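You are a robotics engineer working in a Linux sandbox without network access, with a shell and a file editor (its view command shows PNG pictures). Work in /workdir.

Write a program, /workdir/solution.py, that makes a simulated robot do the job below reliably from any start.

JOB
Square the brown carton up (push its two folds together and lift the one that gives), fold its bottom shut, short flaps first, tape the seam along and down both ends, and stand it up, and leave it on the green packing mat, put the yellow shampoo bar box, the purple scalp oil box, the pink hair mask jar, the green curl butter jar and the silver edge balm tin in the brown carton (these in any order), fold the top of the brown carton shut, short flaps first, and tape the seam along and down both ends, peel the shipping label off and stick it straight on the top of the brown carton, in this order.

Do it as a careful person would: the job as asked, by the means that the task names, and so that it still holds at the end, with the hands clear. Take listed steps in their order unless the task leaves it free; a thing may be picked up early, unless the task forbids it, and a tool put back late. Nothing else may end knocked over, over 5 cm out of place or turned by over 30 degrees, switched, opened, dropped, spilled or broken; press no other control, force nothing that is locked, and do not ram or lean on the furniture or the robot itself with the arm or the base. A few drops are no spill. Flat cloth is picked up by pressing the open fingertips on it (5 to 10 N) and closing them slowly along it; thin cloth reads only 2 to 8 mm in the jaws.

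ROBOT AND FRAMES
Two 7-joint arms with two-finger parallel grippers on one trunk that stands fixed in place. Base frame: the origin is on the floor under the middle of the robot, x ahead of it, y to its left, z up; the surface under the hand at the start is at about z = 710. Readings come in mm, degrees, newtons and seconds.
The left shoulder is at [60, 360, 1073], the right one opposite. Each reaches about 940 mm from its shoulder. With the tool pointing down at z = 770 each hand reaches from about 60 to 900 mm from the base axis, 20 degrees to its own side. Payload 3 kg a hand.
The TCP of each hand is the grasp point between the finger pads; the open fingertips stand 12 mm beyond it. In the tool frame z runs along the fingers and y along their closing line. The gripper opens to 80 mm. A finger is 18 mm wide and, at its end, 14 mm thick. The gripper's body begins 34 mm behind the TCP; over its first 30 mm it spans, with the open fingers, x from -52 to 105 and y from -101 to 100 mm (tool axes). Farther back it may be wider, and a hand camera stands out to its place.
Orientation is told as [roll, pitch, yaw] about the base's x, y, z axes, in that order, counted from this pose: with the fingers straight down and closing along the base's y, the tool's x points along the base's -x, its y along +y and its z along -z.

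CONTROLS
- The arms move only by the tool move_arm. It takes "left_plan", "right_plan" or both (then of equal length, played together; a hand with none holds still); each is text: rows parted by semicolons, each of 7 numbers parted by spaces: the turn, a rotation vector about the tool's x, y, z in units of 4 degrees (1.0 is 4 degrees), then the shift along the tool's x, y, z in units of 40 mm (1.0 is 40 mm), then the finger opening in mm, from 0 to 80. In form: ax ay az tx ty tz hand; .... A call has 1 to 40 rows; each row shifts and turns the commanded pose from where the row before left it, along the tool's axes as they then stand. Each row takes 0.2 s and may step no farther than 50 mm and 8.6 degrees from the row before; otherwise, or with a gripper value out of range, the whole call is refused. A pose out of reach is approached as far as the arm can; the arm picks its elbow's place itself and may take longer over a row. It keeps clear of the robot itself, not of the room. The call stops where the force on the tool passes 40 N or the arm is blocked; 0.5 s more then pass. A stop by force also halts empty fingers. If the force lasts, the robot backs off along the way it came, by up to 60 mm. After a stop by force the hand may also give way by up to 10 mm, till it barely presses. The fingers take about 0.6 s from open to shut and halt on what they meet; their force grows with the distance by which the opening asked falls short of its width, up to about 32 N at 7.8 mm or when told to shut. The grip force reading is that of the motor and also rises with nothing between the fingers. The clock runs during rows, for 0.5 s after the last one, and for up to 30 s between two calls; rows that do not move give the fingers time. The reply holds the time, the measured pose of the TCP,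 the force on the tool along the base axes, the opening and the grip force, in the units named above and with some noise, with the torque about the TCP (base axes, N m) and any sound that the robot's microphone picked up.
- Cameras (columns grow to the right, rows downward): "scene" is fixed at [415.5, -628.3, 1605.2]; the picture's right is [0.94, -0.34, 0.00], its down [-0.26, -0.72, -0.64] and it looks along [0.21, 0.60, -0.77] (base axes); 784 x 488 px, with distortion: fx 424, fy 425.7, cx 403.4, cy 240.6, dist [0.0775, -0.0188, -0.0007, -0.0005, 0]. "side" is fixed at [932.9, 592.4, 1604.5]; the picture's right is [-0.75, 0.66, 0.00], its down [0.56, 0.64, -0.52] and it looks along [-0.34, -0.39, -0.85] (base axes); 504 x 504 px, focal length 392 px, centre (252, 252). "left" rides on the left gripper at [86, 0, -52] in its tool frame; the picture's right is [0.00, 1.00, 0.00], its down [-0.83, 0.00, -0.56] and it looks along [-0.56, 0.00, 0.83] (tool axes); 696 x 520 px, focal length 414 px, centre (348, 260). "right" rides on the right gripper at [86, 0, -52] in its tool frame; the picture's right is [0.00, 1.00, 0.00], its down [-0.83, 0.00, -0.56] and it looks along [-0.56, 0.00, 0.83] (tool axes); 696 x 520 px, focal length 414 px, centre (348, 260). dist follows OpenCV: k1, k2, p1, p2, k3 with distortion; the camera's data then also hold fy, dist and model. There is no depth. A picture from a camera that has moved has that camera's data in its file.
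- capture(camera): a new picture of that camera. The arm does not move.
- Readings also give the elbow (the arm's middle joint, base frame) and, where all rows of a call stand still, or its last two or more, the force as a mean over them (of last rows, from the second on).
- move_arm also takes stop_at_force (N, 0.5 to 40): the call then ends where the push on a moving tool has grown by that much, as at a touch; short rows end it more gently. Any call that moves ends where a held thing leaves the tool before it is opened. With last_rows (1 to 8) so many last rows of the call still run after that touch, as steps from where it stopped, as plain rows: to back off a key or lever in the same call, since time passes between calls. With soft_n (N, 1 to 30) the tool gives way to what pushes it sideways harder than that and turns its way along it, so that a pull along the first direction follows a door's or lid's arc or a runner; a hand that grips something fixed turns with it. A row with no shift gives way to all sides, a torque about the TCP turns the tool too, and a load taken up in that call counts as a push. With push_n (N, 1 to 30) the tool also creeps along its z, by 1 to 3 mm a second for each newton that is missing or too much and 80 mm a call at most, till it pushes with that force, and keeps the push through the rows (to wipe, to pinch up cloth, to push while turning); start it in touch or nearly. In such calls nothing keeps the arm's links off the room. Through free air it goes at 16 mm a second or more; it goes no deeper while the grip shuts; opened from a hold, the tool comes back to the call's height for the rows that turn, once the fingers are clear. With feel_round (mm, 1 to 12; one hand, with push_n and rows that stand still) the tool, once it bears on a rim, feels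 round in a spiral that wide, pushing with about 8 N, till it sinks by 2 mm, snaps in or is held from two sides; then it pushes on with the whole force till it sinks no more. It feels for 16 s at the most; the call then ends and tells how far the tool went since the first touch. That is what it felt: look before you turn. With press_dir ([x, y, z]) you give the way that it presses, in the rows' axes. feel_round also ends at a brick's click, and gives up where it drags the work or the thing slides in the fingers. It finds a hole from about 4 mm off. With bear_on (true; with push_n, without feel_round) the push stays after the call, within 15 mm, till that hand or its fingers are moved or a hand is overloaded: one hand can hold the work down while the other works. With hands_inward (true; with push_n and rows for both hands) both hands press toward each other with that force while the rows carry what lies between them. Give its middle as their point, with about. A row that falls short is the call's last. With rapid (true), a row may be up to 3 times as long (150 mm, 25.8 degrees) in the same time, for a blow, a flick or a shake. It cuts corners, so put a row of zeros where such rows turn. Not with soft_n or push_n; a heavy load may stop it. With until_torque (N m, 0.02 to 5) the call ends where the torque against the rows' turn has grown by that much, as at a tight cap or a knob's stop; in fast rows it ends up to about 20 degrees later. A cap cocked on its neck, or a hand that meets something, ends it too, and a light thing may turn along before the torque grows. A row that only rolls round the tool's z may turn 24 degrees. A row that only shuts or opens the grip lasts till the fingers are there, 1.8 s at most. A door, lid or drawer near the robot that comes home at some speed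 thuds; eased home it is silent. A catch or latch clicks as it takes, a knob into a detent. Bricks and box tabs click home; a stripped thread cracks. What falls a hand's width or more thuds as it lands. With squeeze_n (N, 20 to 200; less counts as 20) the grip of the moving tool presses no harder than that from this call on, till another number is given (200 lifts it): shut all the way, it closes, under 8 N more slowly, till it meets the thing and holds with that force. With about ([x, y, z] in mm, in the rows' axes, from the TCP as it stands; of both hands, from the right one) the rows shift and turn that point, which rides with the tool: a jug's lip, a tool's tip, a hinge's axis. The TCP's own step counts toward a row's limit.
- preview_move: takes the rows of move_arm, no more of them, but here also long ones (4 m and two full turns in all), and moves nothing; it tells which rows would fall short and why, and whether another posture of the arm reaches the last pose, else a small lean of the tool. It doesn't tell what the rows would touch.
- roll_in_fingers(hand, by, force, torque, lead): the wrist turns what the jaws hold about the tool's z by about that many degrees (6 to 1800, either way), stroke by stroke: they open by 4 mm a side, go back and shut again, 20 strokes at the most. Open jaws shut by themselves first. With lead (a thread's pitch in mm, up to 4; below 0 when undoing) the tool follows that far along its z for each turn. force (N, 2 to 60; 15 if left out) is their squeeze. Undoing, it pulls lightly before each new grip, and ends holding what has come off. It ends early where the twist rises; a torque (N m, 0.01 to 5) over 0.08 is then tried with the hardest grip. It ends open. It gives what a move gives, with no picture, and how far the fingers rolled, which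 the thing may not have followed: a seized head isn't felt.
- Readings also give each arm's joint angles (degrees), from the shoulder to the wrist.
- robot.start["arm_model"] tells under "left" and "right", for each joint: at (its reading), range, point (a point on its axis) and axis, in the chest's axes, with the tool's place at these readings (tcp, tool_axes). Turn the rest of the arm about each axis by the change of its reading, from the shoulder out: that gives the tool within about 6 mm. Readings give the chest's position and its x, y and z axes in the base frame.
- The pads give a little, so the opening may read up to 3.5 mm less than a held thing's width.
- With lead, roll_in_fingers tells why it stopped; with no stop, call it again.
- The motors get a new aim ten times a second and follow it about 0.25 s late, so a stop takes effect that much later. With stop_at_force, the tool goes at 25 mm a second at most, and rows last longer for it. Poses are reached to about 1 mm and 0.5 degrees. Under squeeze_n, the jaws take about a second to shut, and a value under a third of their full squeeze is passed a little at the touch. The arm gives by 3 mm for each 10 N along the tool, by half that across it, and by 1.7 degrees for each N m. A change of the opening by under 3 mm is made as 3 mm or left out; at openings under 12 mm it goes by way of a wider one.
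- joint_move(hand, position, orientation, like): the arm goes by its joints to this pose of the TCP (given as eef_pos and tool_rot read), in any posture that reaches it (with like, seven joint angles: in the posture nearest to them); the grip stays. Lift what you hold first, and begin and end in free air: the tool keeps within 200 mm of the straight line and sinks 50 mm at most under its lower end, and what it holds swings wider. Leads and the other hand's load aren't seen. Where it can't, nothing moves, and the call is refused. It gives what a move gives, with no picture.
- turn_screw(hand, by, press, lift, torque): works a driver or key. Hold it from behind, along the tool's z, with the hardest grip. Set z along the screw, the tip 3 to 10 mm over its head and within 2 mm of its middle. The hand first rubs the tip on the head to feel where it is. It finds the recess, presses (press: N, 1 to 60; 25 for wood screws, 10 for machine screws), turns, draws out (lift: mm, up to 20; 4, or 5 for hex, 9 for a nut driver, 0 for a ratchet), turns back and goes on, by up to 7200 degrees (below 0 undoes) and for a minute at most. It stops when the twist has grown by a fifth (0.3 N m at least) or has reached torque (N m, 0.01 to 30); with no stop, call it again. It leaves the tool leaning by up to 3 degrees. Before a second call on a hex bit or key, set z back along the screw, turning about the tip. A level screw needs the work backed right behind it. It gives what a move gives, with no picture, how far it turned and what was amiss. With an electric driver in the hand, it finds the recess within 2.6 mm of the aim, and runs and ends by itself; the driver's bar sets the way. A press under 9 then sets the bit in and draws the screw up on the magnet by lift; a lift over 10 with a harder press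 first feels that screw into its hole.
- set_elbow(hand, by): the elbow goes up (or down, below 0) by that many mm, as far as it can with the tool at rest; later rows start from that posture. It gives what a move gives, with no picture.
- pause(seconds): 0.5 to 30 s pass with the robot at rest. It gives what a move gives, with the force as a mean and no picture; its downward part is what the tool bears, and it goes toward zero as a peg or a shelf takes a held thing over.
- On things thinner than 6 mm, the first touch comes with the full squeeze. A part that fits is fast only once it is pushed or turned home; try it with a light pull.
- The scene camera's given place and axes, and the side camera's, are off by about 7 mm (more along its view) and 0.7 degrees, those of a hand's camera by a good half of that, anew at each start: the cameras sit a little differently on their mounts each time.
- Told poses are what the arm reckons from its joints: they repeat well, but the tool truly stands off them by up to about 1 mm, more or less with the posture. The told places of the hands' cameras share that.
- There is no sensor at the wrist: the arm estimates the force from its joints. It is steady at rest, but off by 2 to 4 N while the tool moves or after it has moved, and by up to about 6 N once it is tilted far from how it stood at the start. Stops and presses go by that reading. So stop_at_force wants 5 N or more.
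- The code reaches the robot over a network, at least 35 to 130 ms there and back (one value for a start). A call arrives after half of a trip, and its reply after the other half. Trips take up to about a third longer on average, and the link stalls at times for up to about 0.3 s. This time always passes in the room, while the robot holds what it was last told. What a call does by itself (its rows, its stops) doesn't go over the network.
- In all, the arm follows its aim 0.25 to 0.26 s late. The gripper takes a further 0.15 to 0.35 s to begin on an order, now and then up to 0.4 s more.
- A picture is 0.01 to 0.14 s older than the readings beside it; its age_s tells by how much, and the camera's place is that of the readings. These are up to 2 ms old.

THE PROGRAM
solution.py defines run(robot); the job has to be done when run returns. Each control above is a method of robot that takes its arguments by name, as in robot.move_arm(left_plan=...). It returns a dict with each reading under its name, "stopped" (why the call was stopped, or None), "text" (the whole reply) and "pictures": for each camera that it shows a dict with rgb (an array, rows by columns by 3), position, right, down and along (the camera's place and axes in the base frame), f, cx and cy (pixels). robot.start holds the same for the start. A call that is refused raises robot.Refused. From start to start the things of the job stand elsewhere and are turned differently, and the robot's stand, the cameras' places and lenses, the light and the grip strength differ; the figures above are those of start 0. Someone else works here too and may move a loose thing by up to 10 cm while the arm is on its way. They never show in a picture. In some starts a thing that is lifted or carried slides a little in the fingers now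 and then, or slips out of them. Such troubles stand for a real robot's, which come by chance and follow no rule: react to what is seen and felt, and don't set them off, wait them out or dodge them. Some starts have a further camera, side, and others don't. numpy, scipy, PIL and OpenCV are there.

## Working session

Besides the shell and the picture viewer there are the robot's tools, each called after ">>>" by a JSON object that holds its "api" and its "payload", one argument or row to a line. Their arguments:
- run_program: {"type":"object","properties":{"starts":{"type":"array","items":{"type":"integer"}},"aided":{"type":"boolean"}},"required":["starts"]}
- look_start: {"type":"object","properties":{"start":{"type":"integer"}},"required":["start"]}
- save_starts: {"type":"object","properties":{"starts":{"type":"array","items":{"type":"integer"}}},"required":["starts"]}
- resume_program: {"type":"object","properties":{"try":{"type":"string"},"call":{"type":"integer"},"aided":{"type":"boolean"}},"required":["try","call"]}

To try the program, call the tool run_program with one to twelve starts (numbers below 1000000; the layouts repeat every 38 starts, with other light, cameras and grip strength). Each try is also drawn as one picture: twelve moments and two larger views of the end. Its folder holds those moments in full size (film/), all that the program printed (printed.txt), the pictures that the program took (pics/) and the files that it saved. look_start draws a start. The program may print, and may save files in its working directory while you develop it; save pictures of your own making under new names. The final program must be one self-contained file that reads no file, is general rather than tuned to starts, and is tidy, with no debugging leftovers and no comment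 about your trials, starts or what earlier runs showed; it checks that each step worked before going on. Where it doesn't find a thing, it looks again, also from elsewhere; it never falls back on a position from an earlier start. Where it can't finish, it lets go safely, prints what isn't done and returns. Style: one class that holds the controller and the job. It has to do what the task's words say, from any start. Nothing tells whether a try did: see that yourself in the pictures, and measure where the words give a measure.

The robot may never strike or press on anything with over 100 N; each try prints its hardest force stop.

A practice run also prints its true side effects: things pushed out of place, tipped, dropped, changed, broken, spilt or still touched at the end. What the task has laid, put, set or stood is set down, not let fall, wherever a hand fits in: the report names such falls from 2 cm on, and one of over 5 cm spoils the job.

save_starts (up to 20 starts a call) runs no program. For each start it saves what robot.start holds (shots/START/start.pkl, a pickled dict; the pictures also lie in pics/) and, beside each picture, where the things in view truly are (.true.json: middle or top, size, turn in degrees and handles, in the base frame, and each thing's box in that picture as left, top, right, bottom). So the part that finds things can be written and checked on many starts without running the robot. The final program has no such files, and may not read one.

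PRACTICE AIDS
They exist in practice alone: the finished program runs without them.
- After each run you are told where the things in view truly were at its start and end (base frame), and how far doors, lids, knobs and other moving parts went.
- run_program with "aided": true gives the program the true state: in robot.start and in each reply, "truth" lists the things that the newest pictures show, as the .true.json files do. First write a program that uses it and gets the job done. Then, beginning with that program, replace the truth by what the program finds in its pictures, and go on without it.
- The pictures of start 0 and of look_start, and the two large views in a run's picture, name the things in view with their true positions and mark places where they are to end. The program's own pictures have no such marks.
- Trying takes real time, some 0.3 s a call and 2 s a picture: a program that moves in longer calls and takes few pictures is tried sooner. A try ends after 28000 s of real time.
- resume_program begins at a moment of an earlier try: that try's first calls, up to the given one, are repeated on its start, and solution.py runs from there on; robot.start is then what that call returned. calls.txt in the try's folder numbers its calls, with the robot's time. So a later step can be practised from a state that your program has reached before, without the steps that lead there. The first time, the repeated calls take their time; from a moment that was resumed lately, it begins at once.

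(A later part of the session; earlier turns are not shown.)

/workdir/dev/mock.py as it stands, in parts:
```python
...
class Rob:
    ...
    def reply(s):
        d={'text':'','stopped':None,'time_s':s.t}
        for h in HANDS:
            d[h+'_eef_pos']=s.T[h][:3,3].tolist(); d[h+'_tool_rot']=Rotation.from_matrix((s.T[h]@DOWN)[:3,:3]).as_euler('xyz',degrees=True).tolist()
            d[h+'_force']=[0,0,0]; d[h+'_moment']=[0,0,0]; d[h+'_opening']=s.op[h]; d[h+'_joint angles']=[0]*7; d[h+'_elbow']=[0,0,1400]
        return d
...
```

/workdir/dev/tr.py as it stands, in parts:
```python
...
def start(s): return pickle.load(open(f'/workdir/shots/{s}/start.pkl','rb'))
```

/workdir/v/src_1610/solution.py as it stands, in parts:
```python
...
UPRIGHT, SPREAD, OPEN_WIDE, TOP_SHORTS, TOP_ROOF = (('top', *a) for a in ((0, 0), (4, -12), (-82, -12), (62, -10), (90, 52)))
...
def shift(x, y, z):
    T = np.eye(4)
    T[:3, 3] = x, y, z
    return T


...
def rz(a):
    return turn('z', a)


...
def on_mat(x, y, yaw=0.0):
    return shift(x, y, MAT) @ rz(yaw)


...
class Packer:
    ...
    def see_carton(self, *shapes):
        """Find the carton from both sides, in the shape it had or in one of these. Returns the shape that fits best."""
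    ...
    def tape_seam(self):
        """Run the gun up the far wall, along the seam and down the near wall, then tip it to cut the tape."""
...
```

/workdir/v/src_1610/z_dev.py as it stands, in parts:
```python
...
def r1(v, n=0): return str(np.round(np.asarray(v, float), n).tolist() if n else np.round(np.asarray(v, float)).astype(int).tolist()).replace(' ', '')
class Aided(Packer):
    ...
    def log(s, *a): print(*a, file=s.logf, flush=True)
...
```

```bash
cd /workdir && for s in 272 250 236 245; do echo == $s; tail -42 runs/102_start$s/calls.txt | awk '{printf "%s:%s:%s ", $1,$2,substr($4,1,4)}'; echo; done; sed -n 1330,1404p solution.py; sed -n 1470,1500p solution.py; grep -n "def go" -A22 solution.py; grep -n "def move" -A48 solution.py
```

```text
== 272
496:922.3:move 497:923.0:move 498:923.8:move 499:925.8:move 500:927.7:move 501:928.8:move 502:933.6:move 503:938.7:move 504:945.5:move 505:947.2:move 506:949.2:move 507:950.3:move 508:951.5:move 509:956.5:move 510:959.5:move 511:962.4:move 512:964.0:paus 513:966.3:move 514:969.2:move 515:970.2:move 516:971.9:move 517:973.3:move 518:975.0:move 519:977.1:move 520:978.4:move 521:979.7:move 522:982.9:move 523:985.5:join 524:987.7:join 525:987.7:capt 526:987.8:capt 527:991.3:move 528:991.3:capt 529:992.3:move 530:995.4:move 531:998.6:move 532:998.6:capt 533:999.4:move 534:1002.5:move 535:1004.1:paus 536:1005.0:move 537:1006.0:move 
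== 250
513:944.4:move 514:945.1:move 515:946.0:move 516:946.8:move 517:947.6:move 518:949.6:move 519:951.5:move 520:956.3:move 521:961.5:move 522:968.3:move 523:970.0:move 524:972.0:move 525:973.1:move 526:977.1:move 527:979.4:move 528:982.5:move 529:984.0:paus 530:986.2:move 531:989.1:move 532:990.0:set_ 533:990.9:move 534:992.6:move 535:993.9:move 536:994.9:move 537:996.2:move 538:997.4:move 539:998.9:move 540:1002.0:move 541:1004.0:join 542:1004.0:capt 543:1004.1:capt 544:1007.6:move 545:1007.7:capt 546:1008.7:move 547:1012.0:move 548:1015.1:move 549:1015.1:capt 550:1015.9:move 551:1019.1:move 552:1020.6:paus 553:1021.6:move 554:1022.5:move 
== 236
528:1047.5:move 529:1048.5:move 530:1050.1:move 531:1050.9:move 532:1051.8:move 533:1053.8:move 534:1055.9:move 535:1057.1:move 536:1062.0:move 537:1067.6:move 538:1074.6:move 539:1076.5:move 540:1078.5:move 541:1079.7:move 542:1081.8:move 543:1082.7:move 544:1085.7:move 545:1087.4:paus 546:1089.6:move 547:1092.8:move 548:1093.8:set_ 549:1094.8:move 550:1096.2:move 551:1097.6:move 552:1098.7:move 553:1100.3:move 554:1101.5:move 555:1103.0:move 556:1106.3:move 557:1106.4:capt 558:1106.6:capt 559:1110.2:move 560:1110.4:capt 561:1111.5:move 562:1114.7:move 563:1117.9:move 564:1118.1:capt 565:1119.1:move 566:1122.3:move 567:1124.0:paus 568:1125.0:move 569:1126.1:move 
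== 245
452:846.1:capt 453:846.8:move 454:850.0:move 455:852.2:join 456:855.3:move 457:856.5:join 458:856.6:capt 459:858.1:move 460:858.2:capt 461:861.6:move 462:861.6:capt 463:865.1:move 464:866.6:move 465:870.8:move 466:872.1:move 467:873.5:move 468:874.8:move 469:876.1:move 470:880.1:move 471:884.2:move 472:888.5:move 473:893.3:move 474:895.0:move 475:896.2:move 476:897.3:move 477:898.8:move 478:901.0:move 479:902.9:move 480:904.4:move 481:906.2:move 482:907.3:move 483:908.7:move 484:910.4:move 485:911.5:move 486:913.3:move 487:916.7:move 488:916.7:capt 489:916.8:capt 490:920.0:move 491:920.1:capt 492:921.0:move 493:924.1:move 
    def take_gun(self):
        """The place that it is first taken from is its home, to which it goes back even if it slips from the hand."""
        def grab():
            self.see_gun()
            grip = self.gun_grip(self.gun)
            home = self.gun if self.gun_home is None else self.gun_home
            astray = apart(self.gun, home) > 180 or angle_between(self.gun, home) > 60
            if astray:
                self.travel(self.parking(1), raised(grip, 280))
                self.go(right=raised(grip, 150))
            self.go(right=[grip @ shift(0, 0, -70), grip @ shift(0, 0, -40)], jaws={'right': 50})
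            self.move(right=grip, step=10, stop_at_force=14)
            if is_near(self.aim['right'], grip):
                self.go(jaws={'right': 0}, rest=4)
            if not self.holds('right'):
                self.missed.append(grip)
                raise RuntimeError('the hand missed the tape gun')
            self.gun_home = home
            self.way_back['right'] = self.put_gun_back
            self.go(right=raised(grip, 40), step=15)
            if not 19 < self.opening('right') < 25:
                raise RuntimeError('the tape gun lies askew in the hand')
            if astray:
                self.fetch_gun(grip)

        self.until(lambda: self.holds('right'), grab)

    def fetch_gun(self, grip):
        """Carry a gun that has fallen far from its home over there, high up, and turn it the way that the wrist can."""
        home = self.gun_grip(self.gun_home)
        bearing = bearing_of('right', grip)
        turned = wrap(yaw_of(self.gun) - bearing - 45) + 45 + bearing
        halfway = shift(*(grip + home)[:3, 3] / 2) @ rz(turned / 2) @ inv(GUN_HANDLE) @ GUN_GRIP
        self.go(right=[raised(T, 250) for T in (grip, halfway, home)], step=30, swing=6)
        self.raise_elbow('right')
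        self.go(right=raised(home, 45), step=25)

    def put_gun_back(self, *via):
        home = self.gun_grip(self.gun_home, 0.7)
        way = self.gun_way(*via, raised(home, 25))
        for first in range(0, len(way), 4):
            self.go(right=way[first:first + 4], step=25)
            self.raise_elbow('right')
        self.put_down('right', [raised(home, 45)], home)

    def gun_is_home(self):
        self.see_gun()
        return apart(self.gun, self.gun_home) < 30 and angle_between(self.gun, self.gun_home) < 15

    def tidy_gun(self):
        def move_it():
            self.take_gun()
            self.put_gun_back()

        if not self.gun_is_home():
            self.until(self.gun_is_home, move_it)
        self.gun_home = None

    def tape_seam(self):
        """Run the gun up the far wall, along the seam and down the near wall, then tip it to cut the tape."""
        self.bring_in_reach()
        seam = self.seam()
        roller = GUN_ROLLER.copy()
        tail = -45
        last = [-135, tail, 0]

        def gun(u, z, lean=0.0):
            return taping(seam, u, z, lean, roller)

        def roll(*way, step=8, rest=0):
            last[:len(way[-1])] = way[-1]
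            self.go(right=[gun(*w) for w in way], step=step, swing=3, rest=rest)
            if not 19 < self.opening('right') < 27:
                raise RuntimeError('the tape gun has shifted in the hand')

        self.put_gun_back(homeward(-140, -130, 0.35), homeward(-60, -235, 0.6))

    def seam_is_taped(self):
        """Look at the seam from before and from behind the carton: the tape has to run along it and down both ends."""
        end = self.shape[0]
        roof, shut = (end, 90, 52), (end, 90, 90)
        self.see_carton(shut, roof)
        top = self.carton @ shift(0, 0, CREASE[end])
        hand = HANDS[int(top[1, 3] < 0)]
        views, tails = list(self.views), []
        for frame, pose in ((top @ rz(180), shift(-100, 0, 100) @ ry(8)), (top, shift(-144, 0, 135) @ ry(-11))):
            views.append(self.look_from(hand, frame @ pose @ DOWN))
            tails += list(tape_shows(views[-1], frame @ shift(-LONG - BOARD, 0, 0) @ ry(90), (10, 30), 0.04))
            self.step_back()
        seam = np.any([tape_shows(v, raised(top, BOARD), range(-95, 96, 19)) for v in views], 0)
        self.shape = shut if seam.mean() > 0.5 else roof
        return seam.all() and all(tails)

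    def tape(self):
        self.until(self.seam_is_taped, self.tape_seam)
        self.tidy_gun()

    # ------------------------------------------------------------------ standing it up

    def tip_over(self):
        """Tip the carton onto the left fingers. Returns its frame as it then leans."""
        base = self.carton
        outer = WIDE + BOARD

        def tipped(angle):
            return base @ shift(0, outer - 1.5, 0) @ rx(-angle) @ shift(0, 1.5 - outer, 0)
817:    def go(self, left=None, right=None, **options):
818-        if not self.move(left, right, **options):
819-            raise RuntimeError('a hand did not get where it was sent (%s)' % (self.now['stopped'] or 'out of reach'))
820-
821-    def pair(self, pose, values=None, opening=None, **options):
822-        """Both hands to pose(side), or through pose(side, value) for each value."""
823-        paths = [pose(s) if values is None else [pose(s, v) for v in values] for s in SIDES]
824-        self.go(*paths, jaws=None if opening is None else dict.fromkeys(HANDS, opening), **options)
825-
826-    def wait(self, seconds):
827-        self.note(self.robot.pause(seconds=seconds))
828-
829-    def bear_down(self, hand, pose, z, push, step=10):
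830-        """Go to pose(z), then on up or down until the hand presses about this hard. Returns that z."""
831-        free = self.force(hand)[2]
832-        self.go(**{hand: pose(z)}, step=step, rest=2)
833-        for _ in range(3):
834-            missing = push - (self.force(hand)[2] - free)
835-            if abs(missing) < 0.25 * push:
836-                return z
837-            z -= np.clip(0.3 * missing, -4, 4)
838-            self.go(**{hand: pose(z)}, step=4, rest=2)
839-        if self.force(hand)[2] - free < 0.4 * push:
772:    def move(self, left=None, right=None, jaws=None, step=45.0, swing=8.0, rest=0, jolts=2, **options):
773-        """Take the hands in step through these poses. False if the motion was stopped or fell short."""
774-        paths = {h: [p] if isinstance(p, np.ndarray) else list(p) for h, p in zip(HANDS, (left, right)) if p is not None}
775-        self.jaws.update(jaws or {})
776-        for h in jaws or {}:
777-            paths.setdefault(h, [self.aim[h]])
778-        poses = {h: [self.aim[h]] for h in paths}
779-        for k in range(max(map(len, paths.values()))):
780-            legs = {h: (poses[h][-1], p[min(k, len(p) - 1)]) for h, p in paths.items()}
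781-            rows = max(max(norm(a[:3, 3] - b[:3, 3]) / step, angle_between(a, b) / swing, 0.5) for a, b in legs.values())
782-            rows = int(np.ceil(rows))
783-            for h, (a, b) in legs.items():
784-                poses[h] += [blend(a, b, (i + 1) / rows) for i in range(rows)]
785-        for p in poses.values():
786-            p += [p[-1]] * rest
787-            count = len(p) - 1
788-        for first in range(0, count, 40):
789-            last = min(first + 40, count)
790-            plans = {h + '_plan': '; '.join(self.row(p[i], p[i + 1], self.jaws[h]) for i in range(first, last))
791-                     for h, p in poses.items()}
792-            self.note(self.robot.move_arm(**plans, **options))
793-            arrived = True
794-            for h, p in poses.items():
795-                gap = norm(self.tool(h)[:3, 3] - p[last][:3, 3])
796-                lost = self.now['stopped'] or 'short' in self.now['text'] or gap > 12 + 0.6 * norm(self.force(h))
797-                close = is_near(self.tool(h), p[last]) and not self.now['stopped']
798-                if lost:
799-                    p[last] = self.tool(h)
800-                self.aim[h] = p[last]
801-                arrived = arrived and (close or not lost)
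802-            jolt = re.search(r'row (\d+).*passed its limit', self.now['stopped'] or '')
803-            if jolt and jolts and step <= 12:
804-                # Meeting something hard stops even a slow move that is meant to touch it: go on at half the speed.
805-                remainder = {h: p[first + max(int(jolt.group(1)) - 1, 1):] for h, p in poses.items()}
806-                return self.move(**remainder, step=step / 2, swing=swing / 2, jolts=jolts - 1, **options)
807-            if not arrived:
808-                return False
809-        return True
810-
811-    @staticmethod
812-    def row(a, b, opening):
813-        d = inv(a) @ b
814-        values = np.r_[np.degrees(Rotation.from_matrix(d[:3, :3]).as_rotvec()) / 4, d[:3, 3] / 40, opening]
815-        return ' '.join('%.6f' % v for v in values)
816-
817-    def go(self, left=None, right=None, **options):
818-        if not self.move(left, right, **options):
819-            raise RuntimeError('a hand did not get where it was sent (%s)' % (self.now['stopped'] or 'out of reach'))
820-
--
1380:        def move_it():
1381-            self.take_gun()
1382-            self.put_gun_back()
1383-
1384-        if not self.gun_is_home():
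1385-            self.until(self.gun_is_home, move_it)
1386-        self.gun_home = None
1387-
1388-    def tape_seam(self):
1389-        """Run the gun up the far wall, along the seam and down the near wall, then tip it to cut the tape."""
1390-        self.bring_in_reach()
1391-        seam = self.seam()
1392-        roller = GUN_ROLLER.copy()
1393-        tail = -45
1394-        last = [-135, tail, 0]
1395-
1396-        def gun(u, z, lean=0.0):
1397-            return taping(seam, u, z, lean, roller)
1398-
1399-        def roll(*way, step=8, rest=0):
1400-            last[:len(way[-1])] = way[-1]
1401-            self.go(right=[gun(*w) for w in way], step=step, swing=3, rest=rest)
1402-            if not 19 < self.opening('right') < 27:
1403-                raise RuntimeError('the tape gun has shifted in the hand')
1404-
1405-        def dab(z):
1406-            """A steady push on the far wall would only twist the gun in the jaws; a quick one makes the tape take hold."""
1407-            rips = self.sounds.count('rip')
1408-            for u, up in ((-107, 0), (-103, 4), (-98, 2)):
1409-                for along in (-125, u, -125):
1410-                    roll((along, z + up), step=30)
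1411-                if self.sounds.count('rip') > rips:
1412-                    return
1413-
1414-        def press_near(z):
1415-            return seam @ shift(89, 0, z) @ ry(25) @ shift(-9, 0, 12) @ rz(180) @ DOWN
1416-
1417-        def press_far(z, aside=0.0):
1418-            return seam @ rz(180) @ shift(35, 20 + aside, z) @ rx(-25) @ shift(0, -9, 12) @ edgewise(1)
1419-
1420-        def homeward(x, y, share):
1421-            """The roller here beside the carton, and the gun turned by this share toward how it lies at its home."""
1422-            T = blend(gun(0, 0, 40) @ inv(GUN_GRIP), self.gun_home, share)
1423-            T[:3, 3] = apply(self.carton, [x, y, 0])
1424-            return T @ shift(*-GUN_ROLLER) @ GUN_GRIP
1425-
1426-        self.take_gun()
1427-        # The gun goes ahead far enough for the right wrist to pass the left hand.
1428-        ahead = max(seam[0, 3] + 25 - self.gun_home[0, 3], 0)
```

View /workdir/runs/102_start272/film.png

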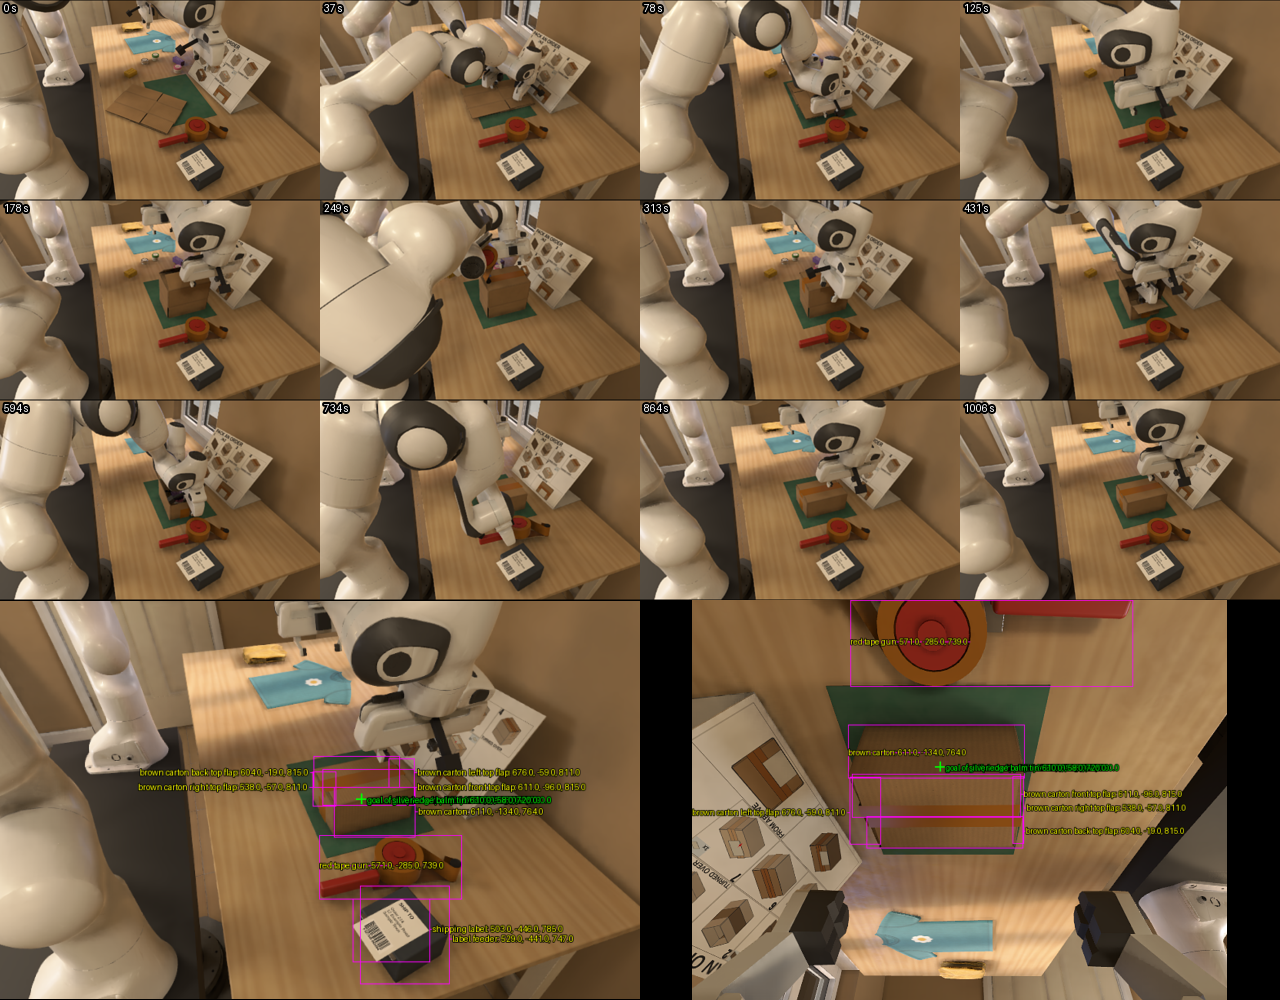

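```bash
cd /workdir && grep -n "def step_back" -A16 solution.py; grep -n "def look_from" -A22 solution.py; grep -n "def until" -A30 solution.py; grep -n "def travel" -A22 solution.py; grep -n "def recover" -A40 solution.py; cat src/z_dev.py | head -70; cat dev/x13.py | head -40; ls runs/102_start272/pics | tail -22; awk '$4=="capture"{printf "%s ",$1}' runs/102_start272/calls.txt | tail -c 200
```

```text
925:    def step_back(self, aside=0.0):
926-        self.lift(990)
927-        self.travel(*[self.viewpoint(s, aside) for s in SIDES], jaws=dict.fromkeys(HANDS, 80), rest=1)
928-
929-    def spot(self, kind):
930-        """Where the carton is worked on: on the mat, as near as both arms need it."""
931-        x, y = self.mat
932-        if kind == 'flat':
933-            return on_mat(min(x - 5, max(x - 45, 640), 690), y)
934-        if kind == 'tube':
935-            return on_mat(min(x - 10, max(x - 60, 630), 680), np.clip(60, y - 60, y + 60), 90)
936-        if kind == 'across':
937-            return on_mat(min(x - 10, max(x - 60, 650), 695), y - 60, 90)
938-        x, y = min(x + 10, max(x - 50, 640), 665), max(y - 80, min(y - 20, -60))
939-        place = on_mat(x, y, 1 - np.clip(0.12 * (x - 640) + 0.02 * y, 0, 6))
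940-        # Folding the long flaps of the top one after the other turns the carton a little to the left.
941-        return place @ shift(0, -6, 0) @ rz(-5) if self.shape[0] == 'top' else place
950:    def look_from(self, hand, pose, **options):
951-        self.lift(pose[2, 3] - 60, [hand])
952-        self.travel(**{hand: pose}, jaws={hand: 80}, rest=1, **options)
953-        return self.picture(hand)
954-
955-    def look_down(self, hand, spot):
956-        """A picture from over this spot, or from as near to that as the arm gets with ease."""
957-        shoulder = shoulder_of(hand)
958-        out = np.asarray(spot) - [30, 0] - shoulder
959-        place = shoulder + out * np.clip(norm(out), 330, 700) / norm(out)
960-        return self.look_from(hand, shift(*place, 985) @ ry(16) @ DOWN, drift=15)
961-
962-    def tune_cameras(self, views):
963-        """Add these views to those in which the edges of the mat tell how the cameras sit on the hands."""
964-        self.mat_views += [(v, placed(self.carton, carton_parts(self.shape))) for v in views]
965-        for _ in range(2):
966-            sightings = [(v.hand, v.told, mat_edges(v, self.mat, parts)) for v, parts in self.mat_views]
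967-            self.mat, self.mounts = calibrate(sightings, self.mat)
968-            for view, _ in self.mat_views:
969-                view.pose = view.told @ self.mounts[view.hand]
970-
971-    def survey(self):
972-        """Find the mat, the flat carton, the label and the tape gun."""
902:    def until(self, done, action, tries=3):
903-        """Do a step and check it. While it is not done, do it again."""
904-        trouble = 'it did not come out as it should'
905-        for _ in range(tries):
906-            try:
907-                action()
908-            except RuntimeError as error:
909-                trouble = error
910-                print('Interrupted, as %s.' % error)
911-                self.draw_clear()
912-            if done():
913-                return
914-        raise RuntimeError(trouble)
915-
916-    @staticmethod
917-    def parking(side):
918-        return shift(480, side * 400, 1030) @ edgewise(side)
919-
920-    def viewpoint(self, side, aside=0.0):
921-        """Beside the carton, with the camera on the line where it meets the mat."""
922-        x, y = self.carton[:2, 3]
923-        return shift(min(x - 30, 640) + aside, y + side * 235, 1030) @ edgewise(side, 14)
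924-
925-    def step_back(self, aside=0.0):
926-        self.lift(990)
927-        self.travel(*[self.viewpoint(s, aside) for s in SIDES], jaws=dict.fromkeys(HANDS, 80), rest=1)
928-
929-    def spot(self, kind):
930-        """Where the carton is worked on: on the mat, as near as both arms need it."""
931-        x, y = self.mat
932-        if kind == 'flat':
849:    def travel(self, left=None, right=None, drift=50, **options):
850-        """Through free air to these poses. An arm that falls short, or whose elbow has drifted, goes on by its joints."""
851-        self.move(left, right, **options)
852-        for hand, side, T in zip(HANDS, SIDES, (left, right)):
853-            joints = self.now[hand + '_joint angles']
854-            if T is None or (is_near(self.aim[hand], T) and abs(joints[0]) < 50 and abs(joints[2]) < drift):
855-                continue
856-            bearing = bearing_of(hand, T @ shift(0, 0, -207))
857-            wrist = wrap(side * (yaw_of(T @ DOWN) - bearing) + 45) - 45
858-            self.by_joints(hand, T, [-side * bearing, 15, 0, 110, 0, 55, wrist])
859-
860-    def by_joints(self, hand, T, posture):
861-        angles = Rotation.from_matrix((T @ DOWN)[:3, :3]).as_euler('xyz', degrees=True).tolist()
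862-        with contextlib.suppress(self.robot.Refused):
863-            self.note(self.robot.joint_move(hand=hand, position=T[:3, 3].tolist(), orientation=angles, like=posture))
864-            self.aim[hand] = self.tool(hand)
865-
866-    def raise_elbow(self, hand):
867-        """An elbow that has swung far down would bring the forearm down on the work."""
868-        sunk = SHOULDER[2] + 300 - self.now[hand + '_elbow'][2]
869-        if sunk > 50:
870-            with contextlib.suppress(self.robot.Refused):
871-                self.note(self.robot.set_elbow(hand=hand, by=sunk))

import pickle, sys, traceback
NAMES = {'silver tin': 'silver edge balm tin', 'yellow box': 'yellow shampoo bar box', 'pink jar': 'pink hair mask jar', 'purple box': 'purple scalp oil box', 'green jar': 'green curl butter jar'}
def r1(v, n=0): return str(np.round(np.asarray(v, float), n).tolist() if n else np.round(np.asarray(v, float)).astype(int).tolist()).replace(' ', '')
class Aided(Packer):
    """logs only; truth (if any) is never used for control"""
    count = 0
    def __init__(s, robot):
        super().__init__(robot); s.logf = open('log.txt', 'w'); s.known = {}; s.fresh = {}; s.calls = 0; s.learn()
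    def moment(s, h): return np.array(s.now[h + '_moment'])
    def log(s, *a): print(*a, file=s.logf, flush=True)
    def learn(s, reply=None):
        s.fresh = {t['name']: t for t in (reply or s.now).get('truth') or []}
        for n, t in s.fresh.items():
            if n in s.known and 'carton' not in n and 'gun' not in n and 'centre' in t and t['centre'][2] < 750 and s.known[n]['centre'][2] < 750 and norm(np.subtract(t['centre'], s.known[n]['centre'])) > 5:
                s.log('MOVED', n, r1(s.known[n]['centre']), r1(t['centre']), t.get('tilt'))
        s.known.update(s.fresh)
    def state(s):
        d = s.fresh; c = d.get('brown carton'); g = d.get('red tape gun')
        o = ['C%s y%.0f t%.0f' % (r1(c['centre']), c['yaw'], c['tilt'])] if c else []
        o += sorted(''.join(w[0] for w in n.split()[2:]) + '=%.0f' % t['now'] for n, t in d.items() if 'now' in t and abs(t['now']) > 1.5 and n[13:] not in ('back wall',))
        if g and g['centre'][2] > 741: o.append('G%s t%.0f' % (r1(g['centre']), g['tilt']))
        g = d.get('shipping label')
        if g and abs(g['centre'][2] - 785) > 1: o.append('LAB%s y%.0f t%.0f' % (r1(g['centre']), g['yaw'], g['tilt']))
        return ' '.join(o)
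    def where(s):
        f = sys._getframe(2)
        while f.f_code.co_name in ('move', 'go', 'pair', 'roll', '<lambda>', 'wait', 'note', 'lift', 'travel', '<listcomp>', 'look_from', 'look_down', 'picture'): f = f.f_back
        return '%s:%d' % (f.f_code.co_name, f.f_lineno)
    def note(s, reply):
        super().note(reply); s.learn(); s.calls += 1
        extra = [l for l in reply['text'].split('\n') if not l.startswith(('left_', 'right_', 'time', 'chest', 'left joints', 'right joints', 'stops so', 'pict', 'truth'))]
        s.log('%4.0f #%d %-18s' % (reply['time_s'], s.calls, s.where()), ' | '.join('%s F%s M%s o%.1f' % (r1(reply[h + '_eef_pos']), r1(s.force(h)), r1(s.moment(h)[1], 2), s.opening(h)) for h in HANDS), s.state(), ' '.join(extra)[:200])
        if sys._getframe(1).f_code.co_name == 'travel': s.log('      JM', s.was, '->', r1(reply['left_joint angles']), r1(reply['right_joint angles']), '%.1f' % (reply['time_s'] - s.t0))
        if s.where().startswith(('put_gun_back', 'raise_elbow')): s.log('      elbow', r1(reply['right_elbow']), r1(reply['right_joint angles']))
        s.was = r1(reply['left_joint angles']) + r1(reply['right_joint angles']); s.t0 = reply['time_s']
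        if reply['stopped'] and 'as much as was asked' not in reply['text'] or 'short' in reply['text']:
            s.log('      q', r1(reply['left_joint angles']), r1(reply['right_joint angles']))
    def shot(s, cam, tag):
        r = s.robot.capture(camera=cam); s.learn(r); p = r['pictures'][cam]; s.calls += 1
        s.count += 1; name = '%03d_%s_%s' % (s.count, tag.replace('_', '-').replace(' ', '-'), cam)
        cv2.imwrite(name + '.png', np.asarray(p['rgb'])[:, :, ::-1])
        pickle.dump({'pic': {k: p[k] for k in p if k != 'rgb'}, 'truth': r.get('truth'), 'tool': {h: s.tool(h) for h in HANDS}, 'guess': s.carton, 'shape': s.shape, 'mat': s.mat, 'mounts': s.mounts,
                     'state': {k: v for k, v in vars(s).items() if k in ('mat', 'mounts', 'carton', 'shape', 'skew', 'gun', 'gun_home', 'label', 'goods', 'sizes', 'packed', 'vacated', 'handled')}, 'call': s.calls}, open(name + '.pkl', 'wb'))
        return p
    def picture(s, hand):
        view = read_picture(s.shot(hand, s.where().split(':')[0]), hand); view.pose = view.told @ s.mounts[hand]
        return view
    def see_carton(s, *shapes):
        old = s.carton; r = super().see_carton(*shapes)
        s.log('LOOK %d' % s.count, s.shape, r1(s.carton[:2, 3]), '%.1f' % yaw_of(s.carton), 'skew %.0f' % s.skew, 'off', r1((s.carton - old)[:2, 3]), '%.0f' % wrap(yaw_of(s.carton) - yaw_of(old), 180), s.state())
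        return r
    def follow_carton(s):
        old = s.carton; super().follow_carton(); s.log('FOLLOW', r1((s.carton - old)[:2, 3], 1), '%.1f' % wrap(yaw_of(s.carton) - yaw_of(old)))
    def seek(s, hand, name, *a):
        n0 = s.count; r = super().seek(hand, name, *a); t = s.known.get({'tape gun': 'red tape gun', 'label': 'shipping label'}.get(name) or NAMES[name])
        s.log('SEEK %d' % s.count, name, s.count - n0, r1(r[0][:3, 3]), '%.0f' % yaw_of(r[0]), 'tilt %.0f' % np.degrees(np.arccos(min(r[0][2, 2], 1))), r[1:], 'err %s' % r1(r[0][:2, 3] - t['centre'][:2], 1) if t else '')
        return r
    def until(s, done, action, tries=3):
        def act():
            try: action()
            except RuntimeError as e:
                at = [(f.name, f.lineno) for f in traceback.extract_tb(e.__traceback__)[1:] if f.name not in ('<lambda>', 'go', 'pair', 'until', 'act')][:3]
                s.log('TROUBLE', e, at); print('%.0f' % s.now['time_s'], str(e)[:110].replace('a hand did not get where it was sent', ''), at[-1]); raise
        def check():
            ok = done()
            if not ok and done.__name__ not in ('<lambda>',) or not ok and action.__name__ not in ('erect', '<lambda>', 'grab'): s.log('UNDONE', action.__name__); print('%.0f' % s.now['time_s'], 'undone', action.__name__)
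            return ok
        super().until(check, act, tries)
    def survey(s):
def run(robot):
    b = Aided(robot); b.mat = np.array([610., 105.]); b.carton = on_mat(600, 62, -1); b.shape = LYING; b.mat_views = [0] * 20; b.jaws['left'] = 50
    def say(tag):
        print(tag, r1(b.now['left_eef_pos']), r1(b.now['left_tool_rot']), r1(b.now['left_joint angles']), r1(b.now['left_elbow']), [l[:260] for l in b.now['text'].split('\n') if 'reach' in l or 'elbow' in l and not l.startswith(('left_', 'right_'))])
    middle = b.carton @ shift(0, 0, WIDE + BOARD)
    grip = shift(-108, -4, WIDE + BOARD / 2) @ rz(20) @ ry(-90) @ rz(-90) @ DOWN
    say('high')
    b.move([middle @ shift(-50, 0, 0) @ grip, middle @ grip], step=20); say('in')
    b.move(middle @ shift(-50, 0, 80) @ grip, step=20); say('back')
    b.raise_elbow('left'); say('elbow')
    b.move([middle @ shift(-50, 0, 0) @ grip, middle @ grip], step=20); say('in')
    b.move([middle @ shift(-50, 0, 0) @ grip, middle @ shift(-50, 0, 80) @ grip], step=20); say('back')
    T = middle @ shift(-50, 0, 80) @ grip
    t0 = b.now['time_s']
    try:
        b.note(robot.joint_move(hand='left', position=T[:3, 3].tolist(), orientation=Rotation.from_matrix((T @ DOWN)[:3, :3]).as_euler('xyz', degrees=True).tolist(), like=[45, 17, 15, 140, -100, 90, 68])); b.aim['left'] = b.tool('left')
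    except robot.Refused as e: print(e)
    say('jm %.1f' % (b.now['time_s'] - t0))
    b.move([middle @ shift(-50, 0, 0) @ grip, middle @ grip], step=20); say('in')
    b.shot('scene', 'end')
459_right.json
459_right.png
512_left.json
512_left.png
513_right.json
513_right.png
515_right.json
515_right.png
519_right.json
519_right.png
524_right.json
524_right.png
526_right.json
526_right.png
580_left.json
580_left.png
581_right.json
581_right.png
583_right.json
583_right.png
587_right.json
587_right.png
216 217 219 221 223 228 236 237 240 245 253 254 256 261 269 270 272 277 285 286 288 293 301 302 310 311 320 321 330 331 342 343 345 348 396 397 399 403 407 409 459 460 462 466 471 473 525 526 528 532 
```

```bash
cd /workdir && python - <<'E'
for s,a in ((272,338),(250,340),(236,375),(245,340),(240,335)):
    L=[l.split() for l in open(f'runs/102_start{s}/calls.txt') if l[0].isdigit()]
    o=[];prev=None
    for l in L:
        n=int(l[0]);t=float(l[1])
        if a<=n<a+75 and prev is not None:
            k=l[3]
            o.append(('%d:'%n if n%5==0 else '')+({'move_arm':'','capture':'C','pause':'P','joint_move':'J','set_elbow':'E'}[k])+('%.1f'%(t-prev) if k!='capture' else ''))
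        prev=t
    print(s,' '.join(o))
E
cat dev/x12.py; grep -n "def draw_clear" -A28 solution.py; head -3 runs/102_start272/calls.txt
```

```text
272 P4.5 3.3 340:0.9 1.8 C C 3.6 345:C 1.7 J1.3 C 3.2 350:2.2 2.0 2.4 2.1 3.0 355:1.3 1.3 1.2 1.3 1.2 360:1.3 1.4 1.1 5.7 0.8 365:0.7 0.8 0.7 0.8 0.7 370:0.8 0.7 0.7 2.0 1.9 375:4.8 5.3 6.8 2.0 1.9 380:1.2 5.2 3.1 3.0 P1.5 385:2.4 3.1 E1.1 1.0 1.7 390:2.1 0.9 1.3 1.2 2.1 395:3.9 C C 3.6 C 400:1.0 3.1 3.2 C 0.8 405:3.2 3.1 C 1.6 C 410:3.4 2.1 2.2
250 340:1.7 1.0 0.7 3.0 C 345:C 2.5 1.7 1.8 3.5 350:2.2 3.5 P4.6 2.5 1.0 355:1.7 C C 3.7 C 360:1.7 C 3.2 2.1 2.2 365:1.1 2.2 2.9 1.4 1.2 370:1.3 1.2 1.3 1.3 1.3 375:1.2 1.1 5.6 0.9 0.7 380:0.8 0.7 0.8 0.7 0.8 385:0.7 0.8 0.7 0.8 0.7 390:2.0 1.9 1.2 4.7 5.2 395:6.9 1.8 1.9 1.2 6.3 400:3.2 2.9 P1.6 2.3 E1.6 405:3.3 E0.9 1.0 1.6 1.4 410:0.9 1.4 0.9 2.1 3.2
236 375:4.3 2.3 3.7 P4.6 2.8 380:1.2 1.8 J2.4 C C 385:4.5 C 1.9 C 3.3 390:2.3 2.0 1.4 2.3 3.2 395:1.5 1.4 1.3 1.3 1.4 400:1.3 1.5 1.2 5.6 0.9 405:0.8 1.6 0.9 0.8 0.8 410:0.9 0.8 0.9 2.0 2.0 415:4.9 5.5 6.8 1.9 2.1 420:2.2 0.9 3.0 P1.7 2.4 425:4.2 E1.1 1.1 1.6 1.3 430:1.0 1.5 1.2 1.5 3.4 435:C C 3.8 C 1.1 440:3.4 3.2 C 0.8 3.3 445:3.4 J1.1 C 1.8 C
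245 340:1.3 1.2 1.3 1.2 1.2 345:1.4 1.1 5.6 0.7 0.7 350:0.8 0.7 0.7 0.8 0.7 355:0.8 1.0 2.0 1.9 4.7 360:5.2 6.9 1.7 2.0 3.7 365:2.2 3.7 P1.5 2.5 3.2 370:0.9 1.6 1.3 1.0 1.3 375:1.1 1.4 3.3 C C 380:3.6 C 0.9 3.9 3.2 385:C 0.8 3.1 3.2 C 390:1.6 C 3.2 2.2 2.1 395:1.2 2.1 2.9 1.4 1.2 400:1.3 1.2 1.2 1.3 1.3 405:5.6 0.7 0.7 0.9 0.7 410:0.8 0.7 0.7 0.8 0.7
240 335:2.0 C C 3.7 J1.1 340:C 1.8 C 3.3 2.2 345:2.2 1.2 2.2 3.0 1.4 350:1.3 1.3 1.3 1.3 1.3 355:1.4 1.3 5.6 0.8 0.8 360:0.9 0.8 1.0 0.9 1.0 365:0.9 0.9 2.0 2.0 4.8 370:5.2 6.8 1.8 2.0 5.6 375:3.2 3.0 1.8 3.0 1.4 380:1.4 1.4 1.4 1.5 2.2 385:E1.5 1.3 2.0 1.4 1.4 390:2.4 3.2 J2.7 C C 395:3.7 C 1.2 3.3 3.2 400:C 0.8 3.2 3.2 C 405:1.7 J1.4 C 3.6 C
def run(robot):
    b = Aided(robot); t = robot.start['time_s']
    if t > 500:
        b.mat = np.array([612., 4.]); b.carton = on_mat(613, -60, 180); b.shape = TOP_ROOF; b.label = shift(609, -445, 785) @ rz(-5); b.gun = shift(591, -286, 739)
        b.see_carton(); b.see_carton(); b.see_label(); b.see_gun()
        for tilt in (0, 4, 8):
            grip = b.gun @ GUN_HANDLE @ rx(-tilt) @ inv(GUN_HANDLE) @ GUN_GRIP @ ry(1)
            b.go(right=[grip @ shift(0, 0, -70), grip @ shift(0, 0, -40)], jaws={'right': 50})
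            b.move(right=grip, step=10, stop_at_force=14)
            print(tilt, r1((inv(grip) @ b.tool('right'))[:3, 3], 1), r1(b.force('right')), r1(b.moment('right'), 2), b.now['stopped'])
            if tilt == 0: b.shot('scene', 'x'); b.shot('right', 'x')
            b.move(right=grip @ shift(0, 0, -70))
        print(angle_between(b.gun_grip(b.gun), b.gun @ GUN_GRIP @ ry(1)))
        b.take_gun(); b.put_gun_back(); b.tidy_gun()
    else:
        b.mat = np.array([656., 56.]); b.carton = on_mat(640, -25, 0); b.shape = BOTTOM_SHUT; b.gun_home = shift(667.7, -240, 739.2); b.gun = shift(414, 84, 739) @ rz(-128)
        b.see_carton(); b.see_carton(); b.see_label()
        b.tidy_gun(); b.see_carton()
    b.shot('scene', 'end')
888:    def draw_clear(self):
889-        """After trouble: put back or set down what the hands hold, open them and take them up."""
890-        self.wait(1)
891-        for hand in filter(self.holds, HANDS):
892-            if hand in self.way_back:
893-                with contextlib.suppress(RuntimeError):
894-                    self.way_back[hand]()
895-            if self.holds(hand):
896-                self.set_down(hand, self.aim[hand][2, 3] - TABLE)
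897-        self.way_back.clear()
898-        self.move(jaws={h: max(self.jaws[h], min(self.opening(h) + 30, 80)) for h in HANDS}, rest=1)
899-        self.move(*[self.aim[h] @ shift(0, 0, -30) for h in HANDS], step=15)
900-        self.lift(990)
901-
902-    def until(self, done, action, tries=3):
903-        """Do a step and check it. While it is not done, do it again."""
904-        trouble = 'it did not come out as it should'
905-        for _ in range(tries):
906-            try:
907-                action()
908-            except RuntimeError as error:
909-                trouble = error
910-                print('Interrupted, as %s.' % error)
911-                self.draw_clear()
912-            if done():
913-                return
914-        raise RuntimeError(trouble)
915-
916-    @staticmethod
1 2.0 s move_arm
2 2.0 s capture
3 4.4 s move_arm
```

```bash
cd /workdir && cat > dev/x14.py <<'E'
class Loud(Aided):
    def note(s, reply):
        super().note(reply)
        s.log('      R', r1(reply['right_joint angles']), r1(reply['right_elbow']), ' L', r1(reply['left_joint angles']), r1(reply['left_elbow']))
def run(robot):
    b = Loud(robot)
    b.mat = np.array([610., 5.]); b.carton = on_mat(611, -58, 180); b.shape = TOP_ROOF; b.label = shift(503, -446, 785) @ rz(11); b.gun = shift(566, -275, 739) @ rz(-1)
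    b.see_carton(); b.see_carton()
    try:
        b.tape_seam()
    except RuntimeError as e:
        print(e)
    print(robot.start.get('arm_model', {}).get('right'))
E
dev/mk.sh dev/x14.py; cat dev/mk.sh; grep -n "def taping" -A14 solution.py; cat dev/y23.py | head -60
```

```text
#!/bin/bash
# dev/mk.sh [experiment.py] : solution.py = program + dev logging + experiment;  dev/mk.sh final : program only
cd /workdir
if [ "$1" = final ]; then cat src/a_geo.py src/b_vision.py src/c_job.py src/y_run.py > solution.py
else cat src/a_geo.py src/b_vision.py src/c_job.py src/z_dev.py $1 > solution.py; fi
python -c "import solution"
237:def taping(seam, u, z, lean=0.0, roller=GUN_ROLLER):
238-    """The right hand with the gun's roller at u along the seam, which runs toward the robot, and z above it."""
239-    slew = np.clip(0.05 * seam[1, 3], 0, 3) * np.clip(u / LONG, -1, 1)
240-    return seam @ shift(u, 0, z) @ rz(slew) @ GUN_UPRIGHT @ rz(lean) @ shift(*-roller) @ GUN_GRIP
241-
242-
243-# ---------------------------------------------------------------------- pictures
244-
245-
246-def read_picture(picture, hand=None):
247-    """A hand camera's picture as brightness and two hues, all logarithmic so that the light only shifts them."""
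248-    rgb = cv2.GaussianBlur(np.asarray(picture['rgb'], np.float32), (0, 0), 1.0)
249-    red, green, blue = np.moveaxis(np.log(rgb + 4), 2, 0)
250-    told = shift(*picture['position'])
251-    told[:3, :3] = Rotation.from_matrix(np.c_[picture['right'], picture['down'], picture['along']]).as_matrix()
from y22 import *
for k in (2,3,6,17,22,33,36,30,8):
    for end in ('bottom','top'):
        P,G,grip,seam,left,gun=case(k,end); L=balls('left',left,40)
        L2=balls('left',seam@shift(89,0,80)@ry(25)@shift(-9,0,12)@rz(180)@DOWN,68)
        keys=(shift(0,-170,0)@gun(-138,TABLE-seam[2,3]),gun(-135,-40))
        way=[P.aim['right']]+P.gun_way(*keys)
        c=[int(min(chk.ss(L,b),chk.ss(L2,b))) if (b:=balls('right',T,22)) is not None else 999 for T in way]
        P.aim['right']=raised(shift(max(P.carton[0,3]+30-G[0,3],0),0,0)@G@GUN_GRIP,40); w0=P.aim['right']; P.aim['right']=raised(grip,40)
        w1=P.gun_way(w0); P.aim['right']=w1[-1]
        way2=[w1[-1]]+P.gun_way(*keys)
        c2=[int(min(chk.ss(L,b),chk.ss(L2,b))) if (b:=balls('right',T,22)) is not None else 999 for T in way2]
        print(k,end[:3],c[:12],'z',[int(T[2,3]) for T in way[:7]],'| flat ahead z%d'%w1[-1][2,3],c2[:6])
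```

>>> {"api": "resume_program", "payload": {
  "try": "102_start272",
  "call": 341
}}

```text
start 272: the program ran to its end; ended at 756 s after 62 calls; force stops 0; side effects: none; picture: runs/103_start272/film.png
truly, at the start (base frame, mm): brown carton middle [487.0, -74.0, 714.0], turned 135.0 degrees; green packing mat top [610.0, 5.0, 712.0], turned -90.0 degrees; yellow shampoo bar box middle [410.0, 311.0, 725.0], turned -150.0 degrees; brown carton inside top [517.0, -43.0, 791.0], turned 135.0 degrees; purple scalp oil box middle [760.0, 350.0, 727.0], turned -71.0 degrees; pink hair mask jar middle [712.0, 249.0, 731.0], turned -4.0 degrees; green curl butter jar middle [621.0, 451.0, 731.0], turned -30.0 degrees; silver edge balm tin middle [534.0, 428.0, 724.0], turned -2.0 degrees; shipping label middle [503.0, -446.0, 785.0], turned -79.0 degrees; red tape gun middle [566.0, -275.0, 739.0], turned -1.0 degrees; brown carton left wall middle [508.0, -95.0, 721.0], turned to 2.0 degrees (shut 90.0, open 0.0); brown carton left bottom flap middle [568.0, -36.0, 722.0], turned to 0.0 degrees (shut 90.0, open 0.0); brown carton left top flap middle [447.0, -155.0, 720.0], turned to 0.0 degrees (shut 90.0, open 0.0); brown carton front bottom flap middle [550.0, -11.0, 715.0], turned to 0.0 degrees (shut 90.0, open 0.0); brown carton front top flap middle [424.0, -136.0, 713.0], turned to 0.1 degrees (shut 90.0, open 0.0); label feeder middle [529.0, -441.0, 747.0], turned -79.0 degrees
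truly, at the end (base frame, mm): brown carton middle [612.0, -134.0, 764.0], turned -179.0 degrees; green packing mat top [610.0, 5.0, 712.0], turned -90.0 degrees; yellow shampoo bar box middle [540.0, -50.0, 734.0], turned -88.0 degrees; brown carton inside top [612.0, -57.0, 720.0], turned -179.0 degrees; purple scalp oil box middle [611.0, -49.0, 774.0], turned 91.0 degrees; pink hair mask jar middle [611.0, -49.0, 736.0], turned 87.0 degrees; green curl butter jar middle [544.0, -49.0, 770.0], turned 61.0 degrees; silver edge balm tin middle [671.0, -49.0, 733.0], turned 89.0 degrees; shipping label middle [503.0, -446.0, 785.0], turned -79.0 degrees; red tape gun middle [570.0, -280.0, 739.0], turned -2.0 degrees; label feeder middle [529.0, -441.0, 747.0], turned -79.0 degrees; brown carton front top flap middle [612.0, -96.0, 815.0], turned to 90.3 degrees (shut 90.0, open 0.0); brown carton back top flap middle [605.0, -19.0, 815.0], turned to 90.3 degrees (shut 90.0, open 0.0); brown carton back wall middle [605.0, 19.0, 764.0], turned to 92.6 degrees (shut 90.0, open 0.0); brown carton right wall middle [502.0, -58.0, 764.0], turned to 87.4 degrees (shut 90.0, open 0.0); brown carton right top flap middle [540.0, -56.0, 811.0], turned to 90.0 degrees (shut 90.0, open 0.0)
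truly, parts that move: brown carton left wall turns from 90 (shut) to 0 (open) degrees: 2 at the start, 2 to 135 on the way, 87.4 at the end; brown carton left bottom flap turns from 90 (shut) to 0 (open) degrees: 0 at the start, 0 to 153.6 on the way, 89.7 at the end; brown carton left top flap turns from 90 (shut) to 0 (open) degrees: 0 at the start, -133.5 to 131.2 on the way, 90 at the end; brown carton front bottom flap turns from 90 (shut) to 0 (open) degrees: 0 at the start, -1.3 to 90.3 on the way, 90 at the end; brown carton front top flap turns from 90 (shut) to 0 (open) degrees: 0.1 at the start, -34.3 to 90.7 on the way, 90.3 at the end; brown carton back bottom flap turns from 90 (shut) to 0 (open) degrees: 0 at the start, -2.4 to 90.3 on the way, 90 at the end; brown carton back wall turns from 90 (shut) to 0 (open) degrees: 178 at the start, 45 to 178 on the way, 92.6 at the end; brown carton back top flap turns from 90 (shut) to 0 (open) degrees: 0 at the start, -34 to 90.4 on the way, 90.3 at the end
{'at': [12.54, 9.69, 4.62, 111.37, -0.92, 58.93, 17.58], 'range': [[-164.0, 164.0], [-99.0, 99.0], [-164.0, 164.0], [6.0, 174.0], [-164.0, 164.0], [-33.0, 179.0], [-209.0, 119.0]], 'point': [[60.0, -360.0, 0.0], [60.0, -360.0, 0.0], [111.9, -348.5, 311.5], [189.6, -324.4, 297.7], [544.2, -213.4, 170.4], [544.2, -213.4, 170.4], [628.2, -186.9, 63.5]], 'axis': [[0.0, 0.0, 1.0], [-0.2172, 0.9761, 0.0], [0.1642, 0.0365, 0.9857], [-0.294, 0.9557, 0.0136], [0.817, 0.2587, -0.5154], [-0.3019, 0.9533, -0.0001], [0.0009, 0.0001, -1.0]], 'slides': [False, False, False, False, False, False, False], 'tcp': [628.3, -186.9, -36.5], 'tool_axes': [[-1.0, 0.0001, -0.0009], [0.0001, 1.0, 0.0001], [0.0009, 0.0001, -1.0]]}
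```

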